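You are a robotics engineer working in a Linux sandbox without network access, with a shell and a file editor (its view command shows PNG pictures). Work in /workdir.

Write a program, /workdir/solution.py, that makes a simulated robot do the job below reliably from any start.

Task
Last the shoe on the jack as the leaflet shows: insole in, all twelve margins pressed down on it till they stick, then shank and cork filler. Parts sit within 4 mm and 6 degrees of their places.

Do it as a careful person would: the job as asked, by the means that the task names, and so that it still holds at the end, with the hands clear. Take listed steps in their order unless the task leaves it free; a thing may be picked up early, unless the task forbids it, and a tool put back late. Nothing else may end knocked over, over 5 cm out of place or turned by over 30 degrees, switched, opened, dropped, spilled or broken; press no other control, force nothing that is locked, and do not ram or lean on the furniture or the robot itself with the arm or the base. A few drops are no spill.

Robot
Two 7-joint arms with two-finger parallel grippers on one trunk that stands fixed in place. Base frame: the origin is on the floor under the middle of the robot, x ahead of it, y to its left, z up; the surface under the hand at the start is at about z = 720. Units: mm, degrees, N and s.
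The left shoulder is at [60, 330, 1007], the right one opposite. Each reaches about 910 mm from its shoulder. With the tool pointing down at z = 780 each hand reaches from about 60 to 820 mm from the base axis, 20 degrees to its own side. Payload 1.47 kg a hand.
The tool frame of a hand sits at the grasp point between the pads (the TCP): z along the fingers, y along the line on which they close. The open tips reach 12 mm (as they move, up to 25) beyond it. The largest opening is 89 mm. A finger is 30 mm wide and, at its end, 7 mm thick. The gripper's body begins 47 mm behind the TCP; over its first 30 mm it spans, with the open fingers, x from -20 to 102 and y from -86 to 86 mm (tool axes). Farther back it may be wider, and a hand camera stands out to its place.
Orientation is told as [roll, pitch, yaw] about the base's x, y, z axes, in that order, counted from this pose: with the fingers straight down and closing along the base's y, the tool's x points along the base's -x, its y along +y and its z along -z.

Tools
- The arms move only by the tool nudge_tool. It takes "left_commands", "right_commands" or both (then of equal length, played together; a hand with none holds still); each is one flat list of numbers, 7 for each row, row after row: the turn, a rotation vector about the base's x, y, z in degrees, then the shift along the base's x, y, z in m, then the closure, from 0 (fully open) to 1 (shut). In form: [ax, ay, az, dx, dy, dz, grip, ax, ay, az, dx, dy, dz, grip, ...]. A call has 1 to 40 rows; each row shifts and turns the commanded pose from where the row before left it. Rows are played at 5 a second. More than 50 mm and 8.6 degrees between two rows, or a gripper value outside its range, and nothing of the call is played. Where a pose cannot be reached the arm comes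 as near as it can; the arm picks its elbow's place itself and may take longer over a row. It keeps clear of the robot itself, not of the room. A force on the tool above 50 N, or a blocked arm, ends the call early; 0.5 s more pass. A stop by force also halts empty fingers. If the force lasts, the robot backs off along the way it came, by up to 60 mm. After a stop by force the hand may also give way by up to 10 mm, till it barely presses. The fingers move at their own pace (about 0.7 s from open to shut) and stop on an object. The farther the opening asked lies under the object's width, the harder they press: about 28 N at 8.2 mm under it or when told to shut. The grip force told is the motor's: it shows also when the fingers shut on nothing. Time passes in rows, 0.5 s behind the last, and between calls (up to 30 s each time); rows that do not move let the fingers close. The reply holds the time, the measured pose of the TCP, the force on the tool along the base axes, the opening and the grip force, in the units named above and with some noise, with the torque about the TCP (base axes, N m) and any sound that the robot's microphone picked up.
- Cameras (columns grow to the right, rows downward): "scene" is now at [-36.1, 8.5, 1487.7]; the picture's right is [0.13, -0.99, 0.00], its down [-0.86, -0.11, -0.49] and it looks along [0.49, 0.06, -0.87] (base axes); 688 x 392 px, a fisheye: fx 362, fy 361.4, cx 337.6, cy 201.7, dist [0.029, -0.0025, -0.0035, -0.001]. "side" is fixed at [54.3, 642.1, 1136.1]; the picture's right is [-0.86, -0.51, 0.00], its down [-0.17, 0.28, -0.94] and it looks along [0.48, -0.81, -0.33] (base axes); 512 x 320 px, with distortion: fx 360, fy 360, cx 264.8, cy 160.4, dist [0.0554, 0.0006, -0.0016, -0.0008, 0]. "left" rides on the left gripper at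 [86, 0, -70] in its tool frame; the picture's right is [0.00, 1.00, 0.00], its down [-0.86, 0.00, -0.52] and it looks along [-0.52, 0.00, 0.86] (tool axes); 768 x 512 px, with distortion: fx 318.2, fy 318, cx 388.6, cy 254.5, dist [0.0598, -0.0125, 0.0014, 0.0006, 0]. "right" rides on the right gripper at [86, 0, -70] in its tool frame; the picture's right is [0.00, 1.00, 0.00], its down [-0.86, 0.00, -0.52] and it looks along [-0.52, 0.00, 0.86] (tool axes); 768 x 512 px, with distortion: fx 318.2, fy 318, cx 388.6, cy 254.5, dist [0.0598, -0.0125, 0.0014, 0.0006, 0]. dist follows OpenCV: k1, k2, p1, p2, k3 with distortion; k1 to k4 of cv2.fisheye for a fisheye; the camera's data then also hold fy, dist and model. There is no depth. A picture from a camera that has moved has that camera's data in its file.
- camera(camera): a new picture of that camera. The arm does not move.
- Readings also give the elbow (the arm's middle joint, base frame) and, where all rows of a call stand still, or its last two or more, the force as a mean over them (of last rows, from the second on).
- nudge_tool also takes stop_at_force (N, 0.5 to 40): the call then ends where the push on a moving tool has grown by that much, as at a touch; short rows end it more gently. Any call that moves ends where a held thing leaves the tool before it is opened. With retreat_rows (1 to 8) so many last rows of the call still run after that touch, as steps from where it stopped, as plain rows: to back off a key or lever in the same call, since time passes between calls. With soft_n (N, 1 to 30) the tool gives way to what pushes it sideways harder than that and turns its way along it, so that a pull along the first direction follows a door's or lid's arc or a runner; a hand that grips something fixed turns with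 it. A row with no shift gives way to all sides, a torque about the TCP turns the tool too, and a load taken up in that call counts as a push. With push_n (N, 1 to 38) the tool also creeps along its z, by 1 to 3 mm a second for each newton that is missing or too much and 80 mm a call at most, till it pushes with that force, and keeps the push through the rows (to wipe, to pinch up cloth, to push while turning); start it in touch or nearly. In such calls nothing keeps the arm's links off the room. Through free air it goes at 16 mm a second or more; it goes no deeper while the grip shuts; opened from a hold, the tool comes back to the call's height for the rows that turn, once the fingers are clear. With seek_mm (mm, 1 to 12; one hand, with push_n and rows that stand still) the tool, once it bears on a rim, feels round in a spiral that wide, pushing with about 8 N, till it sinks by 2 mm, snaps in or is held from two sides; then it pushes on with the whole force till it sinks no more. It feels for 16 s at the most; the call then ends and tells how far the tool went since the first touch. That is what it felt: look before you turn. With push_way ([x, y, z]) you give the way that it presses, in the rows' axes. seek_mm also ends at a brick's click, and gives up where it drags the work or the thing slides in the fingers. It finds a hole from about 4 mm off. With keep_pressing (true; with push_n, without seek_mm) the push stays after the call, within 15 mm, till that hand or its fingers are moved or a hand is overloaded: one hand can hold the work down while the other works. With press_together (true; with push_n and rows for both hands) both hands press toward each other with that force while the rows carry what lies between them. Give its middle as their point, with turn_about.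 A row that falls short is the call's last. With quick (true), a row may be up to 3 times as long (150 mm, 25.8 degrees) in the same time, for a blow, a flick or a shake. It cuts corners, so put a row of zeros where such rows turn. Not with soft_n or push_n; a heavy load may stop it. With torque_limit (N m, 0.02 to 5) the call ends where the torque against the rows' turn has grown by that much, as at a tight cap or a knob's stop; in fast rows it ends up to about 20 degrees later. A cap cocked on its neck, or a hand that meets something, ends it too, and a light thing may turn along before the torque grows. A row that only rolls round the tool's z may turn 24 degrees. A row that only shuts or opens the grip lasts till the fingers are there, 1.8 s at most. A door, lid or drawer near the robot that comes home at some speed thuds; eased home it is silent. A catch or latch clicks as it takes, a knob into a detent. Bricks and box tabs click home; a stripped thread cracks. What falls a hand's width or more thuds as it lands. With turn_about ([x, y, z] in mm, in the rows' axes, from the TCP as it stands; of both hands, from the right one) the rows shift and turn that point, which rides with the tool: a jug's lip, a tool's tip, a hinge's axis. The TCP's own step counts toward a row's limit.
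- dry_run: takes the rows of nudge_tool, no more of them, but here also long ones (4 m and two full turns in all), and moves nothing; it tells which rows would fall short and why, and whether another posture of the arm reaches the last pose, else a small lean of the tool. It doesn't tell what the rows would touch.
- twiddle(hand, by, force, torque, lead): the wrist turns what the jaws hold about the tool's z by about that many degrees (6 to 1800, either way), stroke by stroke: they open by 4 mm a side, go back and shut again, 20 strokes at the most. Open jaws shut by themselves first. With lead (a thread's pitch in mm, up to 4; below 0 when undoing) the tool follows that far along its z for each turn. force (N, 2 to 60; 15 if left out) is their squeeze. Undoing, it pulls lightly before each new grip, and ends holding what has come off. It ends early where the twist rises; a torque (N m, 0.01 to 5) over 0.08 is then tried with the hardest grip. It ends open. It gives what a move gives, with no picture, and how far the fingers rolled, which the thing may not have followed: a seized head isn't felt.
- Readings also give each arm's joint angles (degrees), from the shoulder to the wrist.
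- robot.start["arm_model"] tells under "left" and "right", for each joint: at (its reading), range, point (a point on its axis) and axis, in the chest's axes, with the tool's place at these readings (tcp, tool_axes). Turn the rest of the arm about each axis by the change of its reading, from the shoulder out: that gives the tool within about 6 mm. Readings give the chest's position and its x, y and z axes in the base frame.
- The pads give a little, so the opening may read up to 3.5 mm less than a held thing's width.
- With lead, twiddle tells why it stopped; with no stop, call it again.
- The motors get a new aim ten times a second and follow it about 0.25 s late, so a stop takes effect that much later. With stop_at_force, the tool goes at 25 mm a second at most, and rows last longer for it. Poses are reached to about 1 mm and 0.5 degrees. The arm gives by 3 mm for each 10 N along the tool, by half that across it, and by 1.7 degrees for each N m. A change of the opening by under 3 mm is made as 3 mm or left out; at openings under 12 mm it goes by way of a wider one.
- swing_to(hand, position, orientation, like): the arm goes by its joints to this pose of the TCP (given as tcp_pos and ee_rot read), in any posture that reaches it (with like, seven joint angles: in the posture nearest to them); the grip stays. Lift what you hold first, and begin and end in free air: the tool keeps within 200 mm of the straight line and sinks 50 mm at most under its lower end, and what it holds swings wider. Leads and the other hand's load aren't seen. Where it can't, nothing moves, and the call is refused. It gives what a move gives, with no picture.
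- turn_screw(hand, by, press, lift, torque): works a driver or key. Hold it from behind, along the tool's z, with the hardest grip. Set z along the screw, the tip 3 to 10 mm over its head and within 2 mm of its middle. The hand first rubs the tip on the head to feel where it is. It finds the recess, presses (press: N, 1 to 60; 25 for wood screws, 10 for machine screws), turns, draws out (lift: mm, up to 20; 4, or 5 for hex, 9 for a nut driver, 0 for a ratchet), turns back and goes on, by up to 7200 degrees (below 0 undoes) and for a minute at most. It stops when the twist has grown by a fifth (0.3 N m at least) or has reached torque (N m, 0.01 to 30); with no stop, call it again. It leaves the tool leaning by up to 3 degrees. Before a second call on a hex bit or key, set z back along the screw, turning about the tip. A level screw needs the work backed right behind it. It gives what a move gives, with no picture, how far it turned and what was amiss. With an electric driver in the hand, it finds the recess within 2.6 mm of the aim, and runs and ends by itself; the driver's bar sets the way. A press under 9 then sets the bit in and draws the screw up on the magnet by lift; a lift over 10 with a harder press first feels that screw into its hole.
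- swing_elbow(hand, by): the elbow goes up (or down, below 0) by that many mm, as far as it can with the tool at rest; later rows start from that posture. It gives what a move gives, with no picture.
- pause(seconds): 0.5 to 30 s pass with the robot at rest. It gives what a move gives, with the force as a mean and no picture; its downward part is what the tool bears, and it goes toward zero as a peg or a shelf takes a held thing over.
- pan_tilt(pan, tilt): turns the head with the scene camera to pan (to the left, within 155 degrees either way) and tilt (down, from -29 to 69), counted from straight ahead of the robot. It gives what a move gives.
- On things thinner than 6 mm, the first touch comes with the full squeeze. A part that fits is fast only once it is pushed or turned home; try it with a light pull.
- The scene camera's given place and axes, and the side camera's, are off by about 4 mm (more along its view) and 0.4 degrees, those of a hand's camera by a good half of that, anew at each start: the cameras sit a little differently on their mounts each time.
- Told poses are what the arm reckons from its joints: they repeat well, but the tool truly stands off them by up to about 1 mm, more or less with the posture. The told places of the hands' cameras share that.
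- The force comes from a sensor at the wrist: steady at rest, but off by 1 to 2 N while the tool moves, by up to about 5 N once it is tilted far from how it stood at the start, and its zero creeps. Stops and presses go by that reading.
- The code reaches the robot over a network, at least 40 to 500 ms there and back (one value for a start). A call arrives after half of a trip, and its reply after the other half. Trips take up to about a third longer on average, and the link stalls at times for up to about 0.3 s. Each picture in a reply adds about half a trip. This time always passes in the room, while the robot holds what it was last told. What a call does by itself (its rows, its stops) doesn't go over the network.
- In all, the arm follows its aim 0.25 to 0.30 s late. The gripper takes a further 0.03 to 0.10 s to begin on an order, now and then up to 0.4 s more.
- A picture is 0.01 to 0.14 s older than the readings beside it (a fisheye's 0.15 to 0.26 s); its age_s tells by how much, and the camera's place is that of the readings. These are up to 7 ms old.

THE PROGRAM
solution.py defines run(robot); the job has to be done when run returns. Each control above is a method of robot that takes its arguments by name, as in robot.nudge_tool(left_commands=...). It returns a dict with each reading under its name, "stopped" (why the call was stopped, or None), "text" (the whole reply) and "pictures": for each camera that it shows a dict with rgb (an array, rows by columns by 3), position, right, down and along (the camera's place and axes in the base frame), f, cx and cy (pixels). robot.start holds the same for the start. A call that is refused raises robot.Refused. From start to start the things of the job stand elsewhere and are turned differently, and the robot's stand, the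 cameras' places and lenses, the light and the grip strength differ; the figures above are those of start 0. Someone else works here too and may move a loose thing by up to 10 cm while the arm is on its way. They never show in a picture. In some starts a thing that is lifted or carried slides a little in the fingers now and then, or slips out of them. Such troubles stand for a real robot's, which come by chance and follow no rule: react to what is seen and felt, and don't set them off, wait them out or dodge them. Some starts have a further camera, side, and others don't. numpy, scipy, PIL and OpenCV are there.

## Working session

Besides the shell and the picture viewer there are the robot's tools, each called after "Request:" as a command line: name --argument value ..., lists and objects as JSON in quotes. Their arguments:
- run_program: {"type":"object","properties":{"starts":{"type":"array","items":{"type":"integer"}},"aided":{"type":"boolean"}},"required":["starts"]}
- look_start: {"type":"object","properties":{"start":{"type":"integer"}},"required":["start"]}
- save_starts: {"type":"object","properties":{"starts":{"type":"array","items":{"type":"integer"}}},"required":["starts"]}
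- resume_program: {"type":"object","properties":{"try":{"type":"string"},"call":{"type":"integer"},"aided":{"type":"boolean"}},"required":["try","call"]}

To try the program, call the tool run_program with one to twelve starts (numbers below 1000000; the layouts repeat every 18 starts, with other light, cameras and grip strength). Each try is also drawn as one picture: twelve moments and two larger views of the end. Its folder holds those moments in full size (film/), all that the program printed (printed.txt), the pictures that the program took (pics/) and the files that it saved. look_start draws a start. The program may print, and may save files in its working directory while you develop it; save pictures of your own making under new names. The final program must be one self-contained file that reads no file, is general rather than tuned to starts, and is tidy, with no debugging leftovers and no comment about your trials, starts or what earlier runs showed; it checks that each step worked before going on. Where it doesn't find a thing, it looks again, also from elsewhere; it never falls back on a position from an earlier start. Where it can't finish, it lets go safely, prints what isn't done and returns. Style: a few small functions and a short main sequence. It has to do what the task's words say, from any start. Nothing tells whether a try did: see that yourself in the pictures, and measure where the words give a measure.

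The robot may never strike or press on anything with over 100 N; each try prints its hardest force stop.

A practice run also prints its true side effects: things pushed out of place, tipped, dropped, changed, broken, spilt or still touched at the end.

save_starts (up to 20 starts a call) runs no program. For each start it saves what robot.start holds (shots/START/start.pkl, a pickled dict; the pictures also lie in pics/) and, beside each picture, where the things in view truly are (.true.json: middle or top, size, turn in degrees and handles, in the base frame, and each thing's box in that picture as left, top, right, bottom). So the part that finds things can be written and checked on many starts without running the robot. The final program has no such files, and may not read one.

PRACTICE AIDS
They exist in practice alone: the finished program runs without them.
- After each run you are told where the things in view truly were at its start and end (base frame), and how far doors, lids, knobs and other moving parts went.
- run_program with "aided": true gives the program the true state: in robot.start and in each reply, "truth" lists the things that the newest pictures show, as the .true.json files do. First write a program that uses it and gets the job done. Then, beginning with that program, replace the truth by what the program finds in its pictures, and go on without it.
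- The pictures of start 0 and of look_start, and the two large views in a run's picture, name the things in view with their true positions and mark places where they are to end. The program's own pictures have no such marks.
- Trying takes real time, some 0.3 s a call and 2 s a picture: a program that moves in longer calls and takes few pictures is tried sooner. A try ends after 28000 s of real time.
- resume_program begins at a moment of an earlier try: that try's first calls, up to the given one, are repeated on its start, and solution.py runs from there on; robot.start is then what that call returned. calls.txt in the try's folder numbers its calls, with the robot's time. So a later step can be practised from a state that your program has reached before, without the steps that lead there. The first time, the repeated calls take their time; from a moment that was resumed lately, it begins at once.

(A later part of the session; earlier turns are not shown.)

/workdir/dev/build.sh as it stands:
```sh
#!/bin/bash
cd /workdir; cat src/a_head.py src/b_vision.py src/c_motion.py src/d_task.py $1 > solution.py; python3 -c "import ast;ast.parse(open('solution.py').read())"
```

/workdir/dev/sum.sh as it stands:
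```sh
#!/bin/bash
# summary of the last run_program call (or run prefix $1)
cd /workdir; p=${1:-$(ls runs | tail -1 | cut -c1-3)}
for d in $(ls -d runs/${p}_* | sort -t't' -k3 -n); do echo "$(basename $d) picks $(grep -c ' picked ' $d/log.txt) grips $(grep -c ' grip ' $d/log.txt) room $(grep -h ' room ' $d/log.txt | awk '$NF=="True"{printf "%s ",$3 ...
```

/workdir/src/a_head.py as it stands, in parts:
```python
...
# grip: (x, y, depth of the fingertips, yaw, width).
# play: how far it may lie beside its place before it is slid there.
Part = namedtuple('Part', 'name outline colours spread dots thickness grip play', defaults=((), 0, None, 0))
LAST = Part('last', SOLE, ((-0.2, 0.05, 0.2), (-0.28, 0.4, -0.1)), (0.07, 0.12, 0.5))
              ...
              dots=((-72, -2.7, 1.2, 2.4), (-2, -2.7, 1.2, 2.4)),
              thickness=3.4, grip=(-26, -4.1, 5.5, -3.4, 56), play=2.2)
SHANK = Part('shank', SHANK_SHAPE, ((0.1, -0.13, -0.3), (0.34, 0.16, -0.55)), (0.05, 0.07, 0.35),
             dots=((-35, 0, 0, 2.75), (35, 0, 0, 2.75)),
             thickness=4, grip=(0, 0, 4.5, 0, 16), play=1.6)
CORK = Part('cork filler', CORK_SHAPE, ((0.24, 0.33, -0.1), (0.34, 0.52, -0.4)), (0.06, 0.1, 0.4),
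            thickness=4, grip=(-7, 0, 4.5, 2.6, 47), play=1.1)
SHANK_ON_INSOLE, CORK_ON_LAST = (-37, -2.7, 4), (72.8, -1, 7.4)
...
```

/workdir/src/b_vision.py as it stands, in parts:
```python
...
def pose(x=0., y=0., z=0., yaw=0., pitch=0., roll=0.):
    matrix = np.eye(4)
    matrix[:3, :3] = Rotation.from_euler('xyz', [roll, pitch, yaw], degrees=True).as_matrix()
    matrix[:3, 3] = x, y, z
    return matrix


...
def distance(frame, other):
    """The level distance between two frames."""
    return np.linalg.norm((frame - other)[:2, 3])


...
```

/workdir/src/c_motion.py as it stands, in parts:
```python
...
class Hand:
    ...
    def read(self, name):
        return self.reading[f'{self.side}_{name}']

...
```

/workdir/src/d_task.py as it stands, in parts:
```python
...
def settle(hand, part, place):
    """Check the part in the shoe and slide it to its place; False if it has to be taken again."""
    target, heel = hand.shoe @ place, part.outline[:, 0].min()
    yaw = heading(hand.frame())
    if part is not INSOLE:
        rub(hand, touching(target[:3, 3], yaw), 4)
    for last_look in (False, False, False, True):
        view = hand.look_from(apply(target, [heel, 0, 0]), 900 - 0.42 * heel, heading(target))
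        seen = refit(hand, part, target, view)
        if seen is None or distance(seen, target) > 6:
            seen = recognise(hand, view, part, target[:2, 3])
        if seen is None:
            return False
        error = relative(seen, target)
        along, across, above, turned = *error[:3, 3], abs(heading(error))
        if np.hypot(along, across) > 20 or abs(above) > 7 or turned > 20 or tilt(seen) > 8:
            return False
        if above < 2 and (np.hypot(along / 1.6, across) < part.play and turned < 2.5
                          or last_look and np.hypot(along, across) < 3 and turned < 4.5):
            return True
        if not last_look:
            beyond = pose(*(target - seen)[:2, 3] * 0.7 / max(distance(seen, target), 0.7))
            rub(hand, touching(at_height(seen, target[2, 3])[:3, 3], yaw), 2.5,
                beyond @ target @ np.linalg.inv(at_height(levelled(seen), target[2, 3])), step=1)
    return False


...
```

Request:
run_program --starts '[7,13,2,6,11,14]' --aided true

```text
start 7: the program ran to its end; ended at 357 s after 205 calls; force stops 0; side effects: none; picture: runs/021_start7/film.png
truly, at the start (base frame, mm): riveted insole board middle [731.0, 107.0, 754.0], turned -30.0 degrees; wooden shank middle [475.0, -101.0, 752.0], turned -16.0 degrees; cork filler middle [616.0, -143.0, 752.0], turned -16.0 degrees; jack shoe heel back margin middle [524.0, 77.0, 847.0], turned to 102.0 degrees (shut 0.0, open 102.0); jack shoe outer heel corner margin middle [515.0, 43.0, 847.0], turned to 102.0 degrees (shut 0.0, open 102.0); jack shoe inner heel corner margin middle [558.0, 86.0, 847.0], turned to 102.0 degrees (shut 0.0, open 102.0); jack shoe outer ball margin middle [629.0, -98.0, 848.0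], turned to 102.0 degrees (shut 0.0, open 102.0); jack shoe outer waist margin middle [585.0, -41.0, 847.0], turned to 102.0 degrees (shut 0.0, open 102.0); jack shoe outer quarter margin middle [543.0, 7.0, 846.0], turned to 102.0 degrees (shut 0.0, open 102.0); jack shoe inner quarter margin middle [593.0, 57.0, 847.0], turned to 102.0 degrees (shut 0.0, open 102.0); jack shoe outer toe margin middle [684.0, -130.0, 847.0], turned to 102.0 degrees (shut 0.0, open 102.0); filler rest middle [552.0, -124.0, 735.0], turned -16.0 degrees; jack shoe toe tip margin middle [732.0, -128.0, 846.0], turned to 102.0 degrees (shut 0.0, open 102.0); jack shoe inner waist margin middle [637.0, 10.0, 848.0], turned to 102.0 degrees (shut 0.0, open 102.0); jack shoe inner ball margin middle [696.0, -29.0, 849.0], turned to 102.0 degrees (shut 0.0, open 102.0); jack shoe inner toe margin middle [735.0, -79.0, 847.0], turned to 102.0 degrees (shut 0.0, open 102.0)
truly, at the end (base frame, mm): riveted insole board middle [626.0, -27.0, 838.0], turned -45.0 degrees; wooden shank middle [598.0, -2.0, 839.0], turned -45.0 degrees; cork filler middle [677.0, -79.0, 839.0], turned -45.0 degrees; jack shoe heel back margin middle [534.0, 67.0, 839.0], turned to 0.5 degrees (shut 0.0, open 102.0); jack shoe inner heel corner margin middle [554.0, 72.0, 839.0], turned to 0.6 degrees (shut 0.0, open 102.0); jack shoe outer heel corner margin middle [528.0, 46.0, 839.0], turned to 0.5 degrees (shut 0.0, open 102.0); filler rest middle [536.0, -139.0, 735.0], turned -14.0 degrees
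truly, parts that move: jack shoe heel back margin turns from 0 (shut) to 102 (open) degrees: 102 at the start, -0 to 102 on the way, 0.5 at the end; jack shoe outer heel corner margin turns from 0 (shut) to 102 (open) degrees: 102 at the start, -0 to 102 on the way, 0.5 at the end; jack shoe inner heel corner margin turns from 0 (shut) to 102 (open) degrees: 102 at the start, -0 to 102 on the way, 0.6 at the end; jack shoe outer ball margin turns from 0 (shut) to 102 (open) degrees: 102 at the start, -0 to 102 on the way, 0.5 at the end; jack shoe outer waist margin turns from 0 (shut) to 102 (open) degrees: 102 at the start, -0 to 121.2 on the way, 0.5 at the end; jack shoe outer quarter margin turns from 0 (shut) to 102 (open) degrees: 102 at the start, -0 to 102 on the way, 0.5 at the end; jack shoe inner quarter margin turns from 0 (shut) to 102 (open) degrees: 102 at the start, -0 to 102 on the way, 0.5 at the end; jack shoe outer toe margin turns from 0 (shut) to 102 (open) degrees: 102 at the start, -0 to 102.1 on the way, 0.5 at the end
[]

start 13: the program ran to its end; ended at 372 s after 196 calls; force stops 0; side effects: none; picture: runs/021_start13/film.png
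truly, at the start (base frame, mm): riveted insole board middle [372.0, 64.0, 754.0], turned -3.0 degrees; wooden shank middle [262.0, -201.0, 752.0], turned -6.0 degrees; cork filler middle [408.0, -217.0, 752.0], turned -6.0 degrees; jack shoe inner toe margin middle [525.0, 14.0, 847.0], turned to 102.0 degrees (shut 0.0, open 102.0); jack shoe inner ball margin middle [462.0, 22.0, 849.0], turned to 102.0 degrees (shut 0.0, open 102.0); jack shoe toe tip margin middle [558.0, -22.0, 846.0], turned to 102.0 degrees (shut 0.0, open 102.0); jack shoe outer toe margin middle [525.0, -58.0, 847.0], turned to 102.0 degrees (shut 0.0, open 102.0); jack shoe outer ball margin middle [464.0, -74.0, 848.0], turned to 102.0 degrees (shut 0.0, open 102.0); jack shoe inner waist margin middle [393.0, 8.0, 848.0], turned to 102.0 degrees (shut 0.0, open 102.0); jack shoe outer waist margin middle [393.0, -65.0, 847.0], turned to 102.0 degrees (shut 0.0, open 102.0); jack shoe inner quarter margin middle [329.0, 9.0, 847.0], turned to 102.0 degrees (shut 0.0, open 102.0); jack shoe outer quarter margin middle [328.0, -61.0, 846.0], turned to 102.0 degrees (shut 0.0, open 102.0); jack shoe inner heel corner margin middle [284.0, 6.0, 847.0], turned to 102.0 degrees (shut 0.0, open 102.0); jack shoe outer heel corner margin middle [284.0, -55.0, 847.0], turned to 102.0 degrees (shut 0.0, open 102.0); jack shoe heel back margin middle [266.0, -25.0, 847.0], turned to 102.0 degrees (shut 0.0, open 102.0); lasting leaflet middle [738.0, 17.0, 853.0], turned -89.0 degrees
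truly, at the end (base frame, mm): riveted insole board middle [412.0, -24.0, 838.0], turned 0.0 degrees; wooden shank middle [376.0, -26.0, 839.0], turned 0.0 degrees; cork filler middle [485.0, -26.0, 839.0], turned 0.0 degrees; filler rest middle [342.0, -210.0, 735.0], turned -6.0 degrees; jack shoe outer quarter margin middle [329.0, -48.0, 839.0], turned to 0.5 degrees (shut 0.0, open 102.0); jack shoe outer waist margin middle [394.0, -52.0, 839.0], turned to 0.5 degrees (shut 0.0, open 102.0); jack shoe outer heel corner margin middle [291.0, -43.0, 839.0], turned to 0.5 degrees (shut 0.0, open 102.0); jack shoe outer ball margin middle [464.0, -59.0, 839.0], turned to 0.5 degrees (shut 0.0, open 102.0); jack shoe heel back margin middle [280.0, -25.0, 839.0], turned to 0.5 degrees (shut 0.0, open 102.0); lasted black shoe middle [515.0, 590.0, 786.0], turned -90.0 degrees; jack shoe inner heel corner margin middle [291.0, -7.0, 839.0], turned to 0.5 degrees (shut 0.0, open 102.0); jack shoe inner quarter margin middle [328.0, -4.0, 839.0], turned to 0.5 degrees (shut 0.0, open 102.0); jack shoe inner waist margin middle [394.0, -7.0, 839.0], turned to 0.5 degrees (shut 0.0, open 102.0); jack shoe outer toe margin middle [520.0, -47.0, 839.0], turned to 0.5 degrees (shut 0.0, open 102.0); jack shoe inner ball margin middle [465.0, 7.0, 839.0], turned to 0.5 degrees (shut 0.0, open 102.0); soling cradle middle [515.0, 590.0, 754.0], turned -90.0 degrees
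truly, parts that move: jack shoe inner toe margin turns from 0 (shut) to 102 (open) degrees: 102 at the start, -0 to 102 on the way, 0.5 at the end; jack shoe inner ball margin turns from 0 (shut) to 102 (open) degrees: 102 at the start, -0 to 102 on the way, 0.5 at the end; jack shoe toe tip margin turns from 0 (shut) to 102 (open) degrees: 102 at the start, -0 to 102 on the way, 0.5 at the end; jack shoe outer toe margin turns from 0 (shut) to 102 (open) degrees: 102 at the start, -0 to 102 on the way, 0.5 at the end; jack shoe outer ball margin turns from 0 (shut) to 102 (open) degrees: 102 at the start, -0 to 102 on the way, 0.5 at the end; jack shoe inner waist margin turns from 0 (shut) to 102 (open) degrees: 102 at the start, -0 to 119.2 on the way, 0.5 at the end; jack shoe outer waist margin turns from 0 (shut) to 102 (open) degrees: 102 at the start, -0 to 113.4 on the way, 0.5 at the end; jack shoe inner quarter margin turns from 0 (shut) to 102 (open) degrees: 102 at the start, -0 to 102 on the way, 0.5 at the end
[]

start 2: the program ran to its end; ended at 327 s after 187 calls; force stops 0; side effects: none; picture: runs/021_start2/film.png
truly, at the start (base frame, mm): riveted insole board middle [376.0, 118.0, 754.0], turned 16.0 degrees; wooden shank middle [309.0, -188.0, 752.0], turned 0.0 degrees; cork filler middle [456.0, -189.0, 752.0], turned 0.0 degrees; jack shoe outer waist margin middle [393.0, -115.0, 847.0], turned to 102.0 degrees (shut 0.0, open 102.0); jack shoe inner waist margin middle [393.0, -42.0, 848.0], turned to 102.0 degrees (shut 0.0, open 102.0); jack shoe outer ball margin middle [464.0, -124.0, 848.0], turned to 102.0 degrees (shut 0.0, open 102.0); jack shoe outer quarter margin middle [329.0, -111.0, 846.0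], turned to 102.0 degrees (shut 0.0, open 102.0); jack shoe inner ball margin middle [462.0, -28.0, 849.0], turned to 102.0 degrees (shut 0.0, open 102.0); jack shoe inner quarter margin middle [329.0, -41.0, 847.0], turned to 102.0 degrees (shut 0.0, open 102.0); jack shoe outer heel corner margin middle [284.0, -105.0, 847.0], turned to 102.0 degrees (shut 0.0, open 102.0); jack shoe inner heel corner margin middle [284.0, -44.0, 847.0], turned to 102.0 degrees (shut 0.0, open 102.0); jack shoe inner toe margin middle [525.0, -36.0, 847.0], turned to 102.0 degrees (shut 0.0, open 102.0); jack shoe outer toe margin middle [525.0, -108.0, 847.0], turned to 102.0 degrees (shut 0.0, open 102.0); jack shoe heel back margin middle [266.0, -75.0, 847.0], turned to 102.0 degrees (shut 0.0, open 102.0); jack shoe toe tip margin middle [558.0, -72.0, 846.0], turned to 102.0 degrees (shut 0.0, open 102.0); filler rest middle [389.0, -188.0, 735.0], turned 0.0 degrees
truly, at the end (base frame, mm): riveted insole board middle [413.0, -76.0, 838.0], turned -1.0 degrees; wooden shank middle [375.0, -78.0, 839.0], turned -1.0 degrees; cork filler middle [483.0, -77.0, 839.0], turned 0.0 degrees; jack shoe outer quarter margin middle [329.0, -98.0, 839.0], turned to 0.5 degrees (shut 0.0, open 102.0); jack shoe outer waist margin middle [394.0, -102.0, 839.0], turned to 0.5 degrees (shut 0.0, open 102.0); jack shoe outer heel corner margin middle [291.0, -93.0, 839.0], turned to 0.5 degrees (shut 0.0, open 102.0); jack shoe outer ball margin middle [464.0, -109.0, 839.0], turned to 0.5 degrees (shut 0.0, open 102.0); jack shoe heel back margin middle [280.0, -75.0, 839.0], turned to 0.5 degrees (shut 0.0, open 102.0); filler rest middle [390.0, -199.0, 735.0], turned 4.0 degrees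; jack shoe inner heel corner margin middle [291.0, -57.0, 839.0], turned to 0.5 degrees (shut 0.0, open 102.0); jack shoe inner quarter margin middle [328.0, -54.0, 839.0], turned to 0.5 degrees (shut 0.0, open 102.0); jack shoe inner waist margin middle [394.0, -57.0, 839.0], turned to 0.5 degrees (shut 0.0, open 102.0); lasted black shoe middle [515.0, 540.0, 786.0], turned -90.0 degrees; jack shoe outer toe margin middle [520.0, -97.0, 839.0], turned to 0.6 degrees (shut 0.0, open 102.0); jack shoe inner ball margin middle [465.0, -43.0, 839.0], turned to 0.5 degrees (shut 0.0, open 102.0); insole rest middle [375.0, 119.0, 735.0], turned 16.0 degrees
truly, parts that move: jack shoe outer waist margin turns from 0 (shut) to 102 (open) degrees: 102 at the start, -0 to 116.5 on the way, 0.5 at the end; jack shoe inner waist margin turns from 0 (shut) to 102 (open) degrees: 102 at the start, -0 to 115.6 on the way, 0.5 at the end; jack shoe outer ball margin turns from 0 (shut) to 102 (open) degrees: 102 at the start, -0 to 102 on the way, 0.5 at the end; jack shoe outer quarter margin turns from 0 (shut) to 102 (open) degrees: 102 at the start, -0 to 102 on the way, 0.5 at the end; jack shoe inner ball margin turns from 0 (shut) to 102 (open) degrees: 102 at the start, -0 to 102 on the way, 0.5 at the end; jack shoe inner quarter margin turns from 0 (shut) to 102 (open) degrees: 102 at the start, -0 to 102 on the way, 0.5 at the end; jack shoe outer heel corner margin turns from 0 (shut) to 102 (open) degrees: 102 at the start, -0 to 102 on the way, 0.5 at the end; jack shoe inner heel corner margin turns from 0 (shut) to 102 (open) degrees: 102 at the start, -0 to 102 on the way, 0.5 at the end
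[]

start 6: the program ran to its end; ended at 335 s after 205 calls; force stops 0; side effects: none; picture: runs/021_start6/film.png
truly, at the start (base frame, mm): riveted insole board middle [417.0, 139.0, 754.0], turned -27.0 degrees; wooden shank middle [350.0, -152.0, 752.0], turned 4.0 degrees; cork filler middle [496.0, -141.0, 752.0], turned 4.0 degrees; jack shoe inner ball margin middle [462.0, 22.0, 849.0], turned to 102.0 degrees (shut 0.0, open 102.0); jack shoe inner waist margin middle [393.0, 8.0, 848.0], turned to 102.0 degrees (shut 0.0, open 102.0); jack shoe inner toe margin middle [525.0, 14.0, 847.0], turned to 102.0 degrees (shut 0.0, open 102.0); jack shoe inner quarter margin middle [329.0, 9.0, 847.0], turned to 102.0 degrees (shut 0.0, open 102.0); jack shoe toe tip margin middle [558.0, -22.0, 846.0], turned to 102.0 degrees (shut 0.0, open 102.0); jack shoe outer ball margin middle [464.0, -74.0, 848.0], turned to 102.0 degrees (shut 0.0, open 102.0); jack shoe outer waist margin middle [393.0, -65.0, 847.0], turned to 102.0 degrees (shut 0.0, open 102.0); jack shoe outer toe margin middle [525.0, -58.0, 847.0], turned to 102.0 degrees (shut 0.0, open 102.0); jack shoe inner heel corner margin middle [284.0, 6.0, 847.0], turned to 102.0 degrees (shut 0.0, open 102.0); jack shoe outer quarter margin middle [328.0, -61.0, 846.0], turned to 102.0 degrees (shut 0.0, open 102.0); jack shoe heel back margin middle [266.0, -25.0, 847.0], turned to 102.0 degrees (shut 0.0, open 102.0); jack shoe outer heel corner margin middle [284.0, -55.0, 847.0], turned to 102.0 degrees (shut 0.0, open 102.0); insole rest middle [418.0, 139.0, 735.0], turned -27.0 degrees
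truly, at the end (base frame, mm): riveted insole board middle [413.0, -25.0, 838.0], turned 1.0 degrees; wooden shank middle [376.0, -29.0, 839.0], turned 1.0 degrees; cork filler middle [486.0, -26.0, 839.0], turned 0.0 degrees; jack shoe outer quarter margin middle [329.0, -48.0, 839.0], turned to 0.5 degrees (shut 0.0, open 102.0); jack shoe outer waist margin middle [394.0, -52.0, 839.0], turned to 0.5 degrees (shut 0.0, open 102.0); jack shoe outer heel corner margin middle [291.0, -43.0, 839.0], turned to 0.5 degrees (shut 0.0, open 102.0); jack shoe outer ball margin middle [464.0, -59.0, 839.0], turned to 0.5 degrees (shut 0.0, open 102.0); filler rest middle [431.0, -154.0, 735.0], turned 7.0 degrees; jack shoe heel back margin middle [280.0, -25.0, 839.0], turned to 0.5 degrees (shut 0.0, open 102.0); insole rest middle [418.0, 139.0, 735.0], turned -27.0 degrees; lasted black shoe middle [515.0, 590.0, 786.0], turned -90.0 degrees; jack shoe inner heel corner margin middle [291.0, -7.0, 839.0], turned to 0.5 degrees (shut 0.0, open 102.0); jack shoe inner quarter margin middle [328.0, -4.0, 839.0], turned to 0.5 degrees (shut 0.0, open 102.0); jack shoe inner waist margin middle [394.0, -7.0, 839.0], turned to 0.5 degrees (shut 0.0, open 102.0); jack shoe outer toe margin middle [520.0, -47.0, 839.0], turned to 0.5 degrees (shut 0.0, open 102.0); jack shoe inner ball margin middle [465.0, 7.0, 839.0], turned to 0.5 degrees (shut 0.0, open 102.0)
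truly, parts that move: jack shoe inner ball margin turns from 0 (shut) to 102 (open) degrees: 102 at the start, -0 to 102 on the way, 0.5 at the end; jack shoe inner waist margin turns from 0 (shut) to 102 (open) degrees: 102 at the start, -0 to 109 on the way, 0.5 at the end; jack shoe inner toe margin turns from 0 (shut) to 102 (open) degrees: 102 at the start, -0 to 102.3 on the way, 0.5 at the end; jack shoe inner quarter margin turns from 0 (shut) to 102 (open) degrees: 102 at the start, -0 to 102 on the way, 0.5 at the end; jack shoe toe tip margin turns from 0 (shut) to 102 (open) degrees: 102 at the start, -0 to 102 on the way, 0.5 at the end; jack shoe outer ball margin turns from 0 (shut) to 102 (open) degrees: 102 at the start, -0 to 102 on the way, 0.5 at the end; jack shoe outer waist margin turns from 0 (shut) to 102 (open) degrees: 102 at the start, -0 to 105.9 on the way, 0.5 at the end; jack shoe outer toe margin turns from 0 (shut) to 102 (open) degrees: 102 at the start, -0 to 102 on the way, 0.5 at the end
[]

start 11: the program ran to its end; ended at 351 s after 197 calls; force stops 0; side effects: none; picture: runs/021_start11/film.png
truly, at the start (base frame, mm): riveted insole board middle [348.0, 202.0, 754.0], turned -26.0 degrees; wooden shank middle [333.0, -71.0, 752.0], turned -31.0 degrees; cork filler middle [459.0, -147.0, 752.0], turned -31.0 degrees; jack shoe inner waist margin middle [393.0, 58.0, 848.0], turned to 102.0 degrees (shut 0.0, open 102.0); jack shoe inner quarter margin middle [329.0, 59.0, 847.0], turned to 102.0 degrees (shut 0.0, open 102.0); jack shoe outer ball margin middle [464.0, -24.0, 848.0], turned to 102.0 degrees (shut 0.0, open 102.0); jack shoe outer waist margin middle [393.0, -15.0, 847.0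], turned to 102.0 degrees (shut 0.0, open 102.0); jack shoe inner ball margin middle [462.0, 72.0, 849.0], turned to 102.0 degrees (shut 0.0, open 102.0); jack shoe inner heel corner margin middle [284.0, 56.0, 847.0], turned to 102.0 degrees (shut 0.0, open 102.0); jack shoe outer quarter margin middle [328.0, -11.0, 846.0], turned to 102.0 degrees (shut 0.0, open 102.0); jack shoe heel back margin middle [266.0, 25.0, 847.0], turned to 102.0 degrees (shut 0.0, open 102.0); jack shoe outer toe margin middle [525.0, -8.0, 847.0], turned to 102.0 degrees (shut 0.0, open 102.0); jack shoe outer heel corner margin middle [284.0, -5.0, 847.0], turned to 102.0 degrees (shut 0.0, open 102.0); jack shoe inner toe margin middle [525.0, 64.0, 847.0], turned to 102.0 degrees (shut 0.0, open 102.0); filler rest middle [402.0, -112.0, 735.0], turned -31.0 degrees; jack shoe toe tip margin middle [558.0, 28.0, 846.0], turned to 102.0 degrees (shut 0.0, open 102.0)
truly, at the end (base frame, mm): riveted insole board middle [413.0, 26.0, 838.0], turned 0.0 degrees; wooden shank middle [375.0, 23.0, 839.0], turned 0.0 degrees; cork filler middle [485.0, 24.0, 839.0], turned 0.0 degrees; insole rest middle [348.0, 203.0, 735.0], turned -26.0 degrees; jack shoe inner quarter margin middle [328.0, 46.0, 839.0], turned to 0.5 degrees (shut 0.0, open 102.0); jack shoe inner heel corner margin middle [291.0, 43.0, 839.0], turned to 0.5 degrees (shut 0.0, open 102.0); jack shoe inner waist margin middle [394.0, 43.0, 839.0], turned to 0.5 degrees (shut 0.0, open 102.0); jack shoe inner ball margin middle [465.0, 57.0, 839.0], turned to 0.5 degrees (shut 0.0, open 102.0); jack shoe heel back margin middle [280.0, 25.0, 839.0], turned to 0.5 degrees (shut 0.0, open 102.0); filler rest middle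 [403.0, -117.0, 735.0], turned -31.0 degrees; jack shoe outer heel corner margin middle [291.0, 7.0, 839.0], turned to 0.6 degrees (shut 0.0, open 102.0); jack shoe outer quarter margin middle [329.0, 2.0, 839.0], turned to 0.5 degrees (shut 0.0, open 102.0); jack shoe inner toe margin middle [520.0, 52.0, 839.0], turned to 0.5 degrees (shut 0.0, open 102.0); jack shoe outer waist margin middle [394.0, -2.0, 839.0], turned to 0.5 degrees (shut 0.0, open 102.0); jack shoe outer ball margin middle [464.0, -9.0, 839.0], turned to 0.5 degrees (shut 0.0, open 102.0); lasted black shoe middle [515.0, 640.0, 786.0], turned -90.0 degrees
truly, parts that move: jack shoe inner waist margin turns from 0 (shut) to 102 (open) degrees: 102 at the start, -0 to 115.2 on the way, 0.5 at the end; jack shoe inner quarter margin turns from 0 (shut) to 102 (open) degrees: 102 at the start, -0 to 102 on the way, 0.5 at the end; jack shoe outer ball margin turns from 0 (shut) to 102 (open) degrees: 102 at the start, -0 to 102 on the way, 0.5 at the end; jack shoe outer waist margin turns from 0 (shut) to 102 (open) degrees: 102 at the start, -0 to 116.6 on the way, 0.5 at the end; jack shoe inner ball margin turns from 0 (shut) to 102 (open) degrees: 102 at the start, -0 to 102 on the way, 0.5 at the end; jack shoe inner heel corner margin turns from 0 (shut) to 102 (open) degrees: 102 at the start, -0 to 102 on the way, 0.5 at the end; jack shoe outer quarter margin turns from 0 (shut) to 102 (open) degrees: 102 at the start, -0 to 102 on the way, 0.5 at the end; jack shoe heel back margin turns from 0 (shut) to 102 (open) degrees: 102 at the start, -0 to 102 on the way, 0.5 at the end
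[]

start 14: the program ran to its end; ended at 346 s after 203 calls; force stops 0; side effects: none; picture: runs/021_start14/film.png
truly, at the start (base frame, mm): riveted insole board middle [457.0, 43.0, 754.0], turned -7.0 degrees; wooden shank middle [365.0, -178.0, 752.0], turned -26.0 degrees; cork filler middle [497.0, -244.0, 752.0], turned -26.0 degrees; jack shoe outer waist margin middle [443.0, -115.0, 847.0], turned to 102.0 degrees (shut 0.0, open 102.0); jack shoe outer ball margin middle [514.0, -124.0, 848.0], turned to 102.0 degrees (shut 0.0, open 102.0); jack shoe outer quarter margin middle [379.0, -111.0, 846.0], turned to 102.0 degrees (shut 0.0, open 102.0); jack shoe inner quarter margin middle [379.0, -41.0, 847.0], turned to 102.0 degrees (shut 0.0, open 102.0); jack shoe inner heel corner margin middle [334.0, -44.0, 847.0], turned to 102.0 degrees (shut 0.0, open 102.0); jack shoe inner waist margin middle [443.0, -42.0, 848.0], turned to 102.0 degrees (shut 0.0, open 102.0); jack shoe outer heel corner margin middle [334.0, -105.0, 847.0], turned to 102.0 degrees (shut 0.0, open 102.0); jack shoe inner ball margin middle [512.0, -28.0, 849.0], turned to 102.0 degrees (shut 0.0, open 102.0); jack shoe heel back margin middle [316.0, -75.0, 847.0], turned to 102.0 degrees (shut 0.0, open 102.0); jack shoe outer toe margin middle [575.0, -108.0, 847.0], turned to 102.0 degrees (shut 0.0, open 102.0); filler rest middle [437.0, -214.0, 735.0], turned -26.0 degrees; jack shoe inner toe margin middle [575.0, -36.0, 847.0], turned to 102.0 degrees (shut 0.0, open 102.0); jack shoe toe tip margin middle [608.0, -72.0, 846.0], turned to 102.0 degrees (shut 0.0, open 102.0)
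truly, at the end (base frame, mm): riveted insole board middle [465.0, -75.0, 838.0], turned 1.0 degrees; wooden shank middle [427.0, -77.0, 839.0], turned 1.0 degrees; cork filler middle [535.0, -77.0, 839.0], turned -2.0 degrees; jack shoe outer quarter margin middle [379.0, -98.0, 839.0], turned to 0.5 degrees (shut 0.0, open 102.0); jack shoe outer heel corner margin middle [341.0, -93.0, 839.0], turned to 0.5 degrees (shut 0.0, open 102.0); jack shoe outer waist margin middle [444.0, -102.0, 839.0], turned to 0.5 degrees (shut 0.0, open 102.0); jack shoe heel back margin middle [330.0, -75.0, 839.0], turned to 0.5 degrees (shut 0.0, open 102.0); jack shoe inner heel corner margin middle [341.0, -57.0, 839.0], turned to 0.5 degrees (shut 0.0, open 102.0); filler rest middle [437.0, -214.0, 735.0], turned -26.0 degrees; jack shoe inner quarter margin middle [378.0, -54.0, 839.0], turned to 0.5 degrees (shut 0.0, open 102.0); jack shoe outer ball margin middle [514.0, -109.0, 839.0], turned to 0.5 degrees (shut 0.0, open 102.0); jack shoe inner waist margin middle [444.0, -57.0, 839.0], turned to 0.5 degrees (shut 0.0, open 102.0); lasted black shoe middle [565.0, 540.0, 786.0], turned -90.0 degrees; jack shoe outer toe margin middle [570.0, -97.0, 839.0], turned to 0.5 degrees (shut 0.0, open 102.0); jack shoe inner ball margin middle [515.0, -43.0, 839.0], turned to 0.5 degrees (shut 0.0, open 102.0); soling cradle middle [565.0, 540.0, 754.0], turned -90.0 degrees
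truly, parts that move: jack shoe outer waist margin turns from 0 (shut) to 102 (open) degrees: 102 at the start, -0 to 117.2 on the way, 0.5 at the end; jack shoe outer ball margin turns from 0 (shut) to 102 (open) degrees: 102 at the start, -0 to 102 on the way, 0.5 at the end; jack shoe outer quarter margin turns from 0 (shut) to 102 (open) degrees: 102 at the start, -0 to 102 on the way, 0.5 at the end; jack shoe inner quarter margin turns from 0 (shut) to 102 (open) degrees: 102 at the start, -0 to 102 on the way, 0.5 at the end; jack shoe inner heel corner margin turns from 0 (shut) to 102 (open) degrees: 102 at the start, -0 to 102 on the way, 0.5 at the end; jack shoe inner waist margin turns from 0 (shut) to 102 (open) degrees: 102 at the start, -0 to 115.3 on the way, 0.5 at the end; jack shoe outer heel corner margin turns from 0 (shut) to 102 (open) degrees: 102 at the start, -0 to 102 on the way, 0.5 at the end; jack shoe inner ball margin turns from 0 (shut) to 102 (open) degrees: 102 at the start, -0 to 102 on the way, 0.5 at the end
[]
```

```bash
cd /workdir; bash dev/sum.sh; for s in 14 6 2; do echo == $s; grep -v 'search\|mount\|standing\|STATE' runs/021_start$s/log.txt | awk '/put insole/{p=1} p' | grep 'put\|fit\|rub\|rivets\|settle' | cut -c1-130 | grep -v 'fit shank.* 7[0-9][0-9]\.\|fit cork.* 7[0-9][0-9]\.' ; done
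```

```text
021_start2 picks 3 grips 4 room cork  fix 0 short 0 lost 0 END t326 r(0.5,-1.0 z838 y-1 t0) w(-0.5,-0.6 z839 y-1 t0) c(-2.3,-1.7 z839 y0 t0) up []  
021_start6 picks 3 grips 4 room cork  fix 2 short 0 lost 0 END t334 r(0.5,0.0 z838 y1 t0) w(0.5,-1.6 z839 y1 t0) c(0.7,-0.7 z839 y0 t0) up []  
021_start7 picks 3 grips 4 room cork  fix 0 short 0 lost 0 END t356 r(-0.6,-1.1 z838 y0 t0) w(-1.1,-0.8 z839 y0 t0) c(-0.6,-1.5 z839 y0 t0) up []  
021_start11 picks 3 grips 4 room shank  fix 2 short 0 lost 0 END t350 r(0.6,1.0 z838 y0 t0) w(-0.4,0.4 z839 y0 t0) c(-0.2,-0.7 z839 y0 t0) up []  
021_start13 picks 3 grips 4 room insole  fix 1 short 0 lost 0 END t371 r(-0.5,1.0 z838 y0 t0) w(0.5,1.4 z839 y0 t0) c(-0.3,-0.7 z839 y0 t0) up []  
021_start14 picks 3 grips 3 room  fix 3 short 0 lost 0 END t346 r(2.5,0.0 z838 y1 t0) w(1.5,0.4 z839 y1 t0) c(-0.3,-1.7 z839 y-2 t0) up []  
== 14
42 put insole True place [462.  -75.5 837.4  -0.    0.    0. ]
45 fit insole [463.7 -75.4 834.1   0.1  -0.6  -0.1] share 0.83 err [-0.3 -0.4 -3.6 -0.9] tilt 0
45 settle insole True
118 fit insole [462.8 -75.8 837.4   0.1   0.    0. ] share 0.71 err [-1.2 -0.8 -0.3 -0.9] tilt 0
118 rivets [0.9 0.9 3.4 0.4 0.  0. ]
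133 fit shank [425.5 -78.  903.8  -0.2  -1.   -0.8] share 0.81 err [-0.5  0.  -0.2 -0.2] tilt 1
135 fit shank [425.5 -79.2 861.    0.3  -0.2  -0.1] share 0.77 err [-0.5 -0.1 -0.  -0.7] tilt 2
138 put shank True place [425.8 -78.6 841.4   0.1   0.    0. ]
143 rub [425.8 -78.6 866.4   0.4   0.    0. ] 4 None
146 fit shank [426.5 -77.9 840.3   0.3   0.3  -0.5] share 0.95 err [-0.5 -0.9 -0.7 -0.7] tilt 0
146 settle shank True
161 fit cork filler [535.3 -79.3 907.2  -0.2   0.2  -0.7] share 0.88 err [-0.7 -0.3 -0.8 -0.2] tilt 2
163 fit cork filler [535.8 -77.3 861.8   0.    1.2  -1.7] share 0.84 err [ 0.8 -0.3 -1.2  0. ] tilt 2
166 put cork filler True place [534.7 -78.  841.4  -0.3   0.    0. ]
171 rub [534.7 -78.  866.4   1.4   0.    0. ] 4 None
174 fit cork filler [532.7 -79.5 841.6  -2.2  -0.5  -0.4] share 0.98 err [-0.3 -0.5 -1.4 -0.2] tilt 4
180 rub [532.7 -79.5 866.4   1.4   0.    0. ] 2.5 [ 2.6  1.9 -0.   1.9  0.   0. ]
183 fit cork filler [532.9 -79.3 841.8  -2.2  -0.9  -0.8] share 0.97 err [-0.1 -0.3 -0.2 -0.2] tilt 4
189 rub [532.9 -79.3 866.4   1.4   0.    0. ] 2.5 [ 2.3  1.7 -0.   2.   0.   0. ]
192 fit cork filler [533.3 -79.2 841.7  -2.3  -0.4  -0.7] share 0.98 err [-0.7 -0.2 -0.3 -0.3] tilt 3
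198 rub [533.3 -79.2 866.4   1.4   0.    0. ] 2.5 [ 2.   1.6 -0.   2.1  0.   0. ]
201 fit cork filler [534.6 -77.5 840.4  -2.4  -1.1   1.2] share 0.99 err [-0.4 -0.5 -0.6 -0.4] tilt 0
201 settle cork filler True
== 6
42 put insole True place [412.6 -25.5 837.4  -0.1   0.    0. ]
45 fit insole [412.3 -25.4 834.6   0.1  -0.7   0.7] share 0.82 err [-0.7 -0.4 -3.1 -0.9] tilt 0
45 settle insole True
118 fit insole [413.2 -24.6 837.4   0.7  -0.    0. ] share 0.79 err [ 0.2  0.4 -0.3 -0.3] tilt 0
118 rivets [-0.5 -0.1  3.4  0.6 -0.   0. ]
133 fit shank [375.9 -27.3 905.    0.4  -0.3  -1. ] share 0.78 err [-0.1  0.7  0.   0.4] tilt 1
135 fit shank [375.4 -28.7 861.4   1.    0.5  -0.5] share 0.82 err [ 0.5  0.3  0.4 -0. ] tilt 2
138 put shank True place [376.2 -27.7 841.4   0.7  -0.    0. ]
143 rub [376.2 -27.7 866.4   0.3   0.    0. ] 4 None
146 fit shank [376.1 -25.6 841.5   0.8  -0.   -0.3] share 0.92 err [ 0.1  1.4  0.5 -0.2] tilt 0
152 rub [376.1 -25.6 866.4   0.3   0.    0. ] 2.5 [ 0.1 -2.8 -0.  -0.2 -0.   0. ]
155 fit shank [376.  -28.  841.3   0.7  -0.6  -0.6] share 0.96 err [0.  1.  0.3 0.7] tilt 0
155 settle shank True
168 rub [ 423.6 -146.8  765.     7.4    0.     0. ] 8 [ -0. -12.  -0.   0.   0.   0.]
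181 fit cork filler [484.8 -25.6 906.1   0.2  -1.2   1.4] share 0.92 err [-0.2  0.4 -0.9  0.2] tilt 1
183 fit cork filler [487.  -26.2 861.8   0.2  -0.4   0.4] share 0.88 err [ 0.  -0.2 -0.2  0.2] tilt 1
186 put cork filler True place [486.4 -25.5 841.4   0.   -0.    0. ]
191 rub [486.4 -25.5 866.4   2.    0.    0. ] 4 None
194 fit cork filler [487.1 -26.8 841.   -0.   -0.6   1.5] share 0.98 err [ 0.1  0.2  0.  -0. ] tilt 0
200 rub [487.1 -26.8 866.4   2.    0.    0. ] 2.5 [-1.   1.9 -0.   0.1 -0.   0. ]
203 fit cork filler [486.5 -25.6 841.2  -0.   -0.6   1.8] share 0.98 err [ 0.5  0.4  0.2 -0. ] tilt 0
203 settle cork filler True
== 2
42 put insole True place [413.6 -74.9 837.4   0.2   0.    0. ]
45 fit insole [413.8 -75.6 834.7  -0.4  -0.5   2.4] share 0.73 err [ 0.8  0.4 -3.   0.6] tilt 0
45 settle insole True
118 fit insole [412.  -76.5 837.4  -0.4   0.    0. ] share 0.67 err [-1.  -0.5 -0.3  0.6] tilt 0
118 rivets [ 0.8 -0.4  3.4 -0.3  0.   0. ]
133 fit shank [375.2 -79.1 904.7  -0.2   0.1  -1.8] share 0.76 err [ 0.2 -0.1 -0.3 -0.2] tilt 0
135 fit shank [374.4 -78.8 861.5  -0.3   0.2  -0.3] share 0.79 err [-0.6 -0.8 -0.5 -0.3] tilt 2
138 put shank True place [375.  -78.9 841.4  -0.4   0.    0. ]
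143 rub [375.  -78.9 866.4  -0.3   0.    0. ] 4 None
146 fit shank [374.5 -78.8 840.9  -0.6   0.4  -0.5] share 0.97 err [-0.5 -0.8 -0.1  0.4] tilt 0
146 settle shank True
159 rub [ 380.8 -190.8  765.     2.9    0.     0. ] 8 [  0. -13.  -0.   0.   0.   0.]
172 fit cork filler [482.5 -76.7 905.9   0.2  -1.2   1.2] share 0.87 err [-0.5 -0.7 -1.1  0.2] tilt 1
174 fit cork filler [485.4 -77.1 861.4  -0.3   1.5  -0.1] share 0.88 err [ 0.4 -0.1 -0.6  0.7] tilt 1
177 put cork filler True place [484.  -77.1 841.4  -0.    0.    0. ]
182 rub [484.  -77.1 866.4   2.6   0.    0. ] 4 None
185 fit cork filler [482.9 -77.8 840.8  -0.1  -0.    1.3] share 0.99 err [-0.1 -0.8 -0.2 -0.1] tilt 0
185 settle cork filler True
```

```bash
cd /workdir; python3 - <<'E'
s=open('src/d_task.py').read()
s=s.replace("""    for last_look in (False, False, False, True):
""","""    for slack in (0.8, 1.6, 2.2, 1.2, None):
""")
s=s.replace("""        if above < 2 and (np.hypot(along / 1.6, across) < part.play and turned < 2.5
                          or last_look and np.hypot(along, across) < 3 and turned < 4.5):
            return True
        if not last_look:
            beyond = pose(*(target - seen)[:2, 3] * 0.7 / max(distance(seen, target), 0.7))
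""","""        play, most_turn = (part.play, 2.5) if slack else ((3, 3), 4.5)
        if above < 2 and np.hypot(along / play[0], across / play[1]) < 1 and turned < most_turn:
            return True
        if slack:
            beyond = pose(*(target - seen)[:2, 3] * slack / max(distance(seen, target), slack))
""")
open('src/d_task.py','w').write(s)
s=open('src/a_head.py').read()
s=s.replace("play=2.2","play=(1.8, 1.8)").replace("play=1.6","play=(2, 2)").replace("play=1.1","play=(1.8, 1.2)").replace("defaults=((), 0, None, 0))","defaults=[(), 0, None, None])").replace("how far it may lie beside its place before it is slid there","how far it may lie off its place, along and across, before it is slid there")
open('src/a_head.py','w').write(s)
E
bash dev/build.sh dev/hook.py; python3 -c "import solution"; ls runs/021_start2 runs/021_start2/pics | head -20
```

```text
runs/021_start2:
calls.txt
film
film.png
fits.pkl
log.txt
pics
printed.txt
solution.py
states.pkl

runs/021_start2/pics:
000_left.json
000_left.png
000_right.json
000_right.png
000_scene.json
000_scene.png
000_side.json
000_side.png
```

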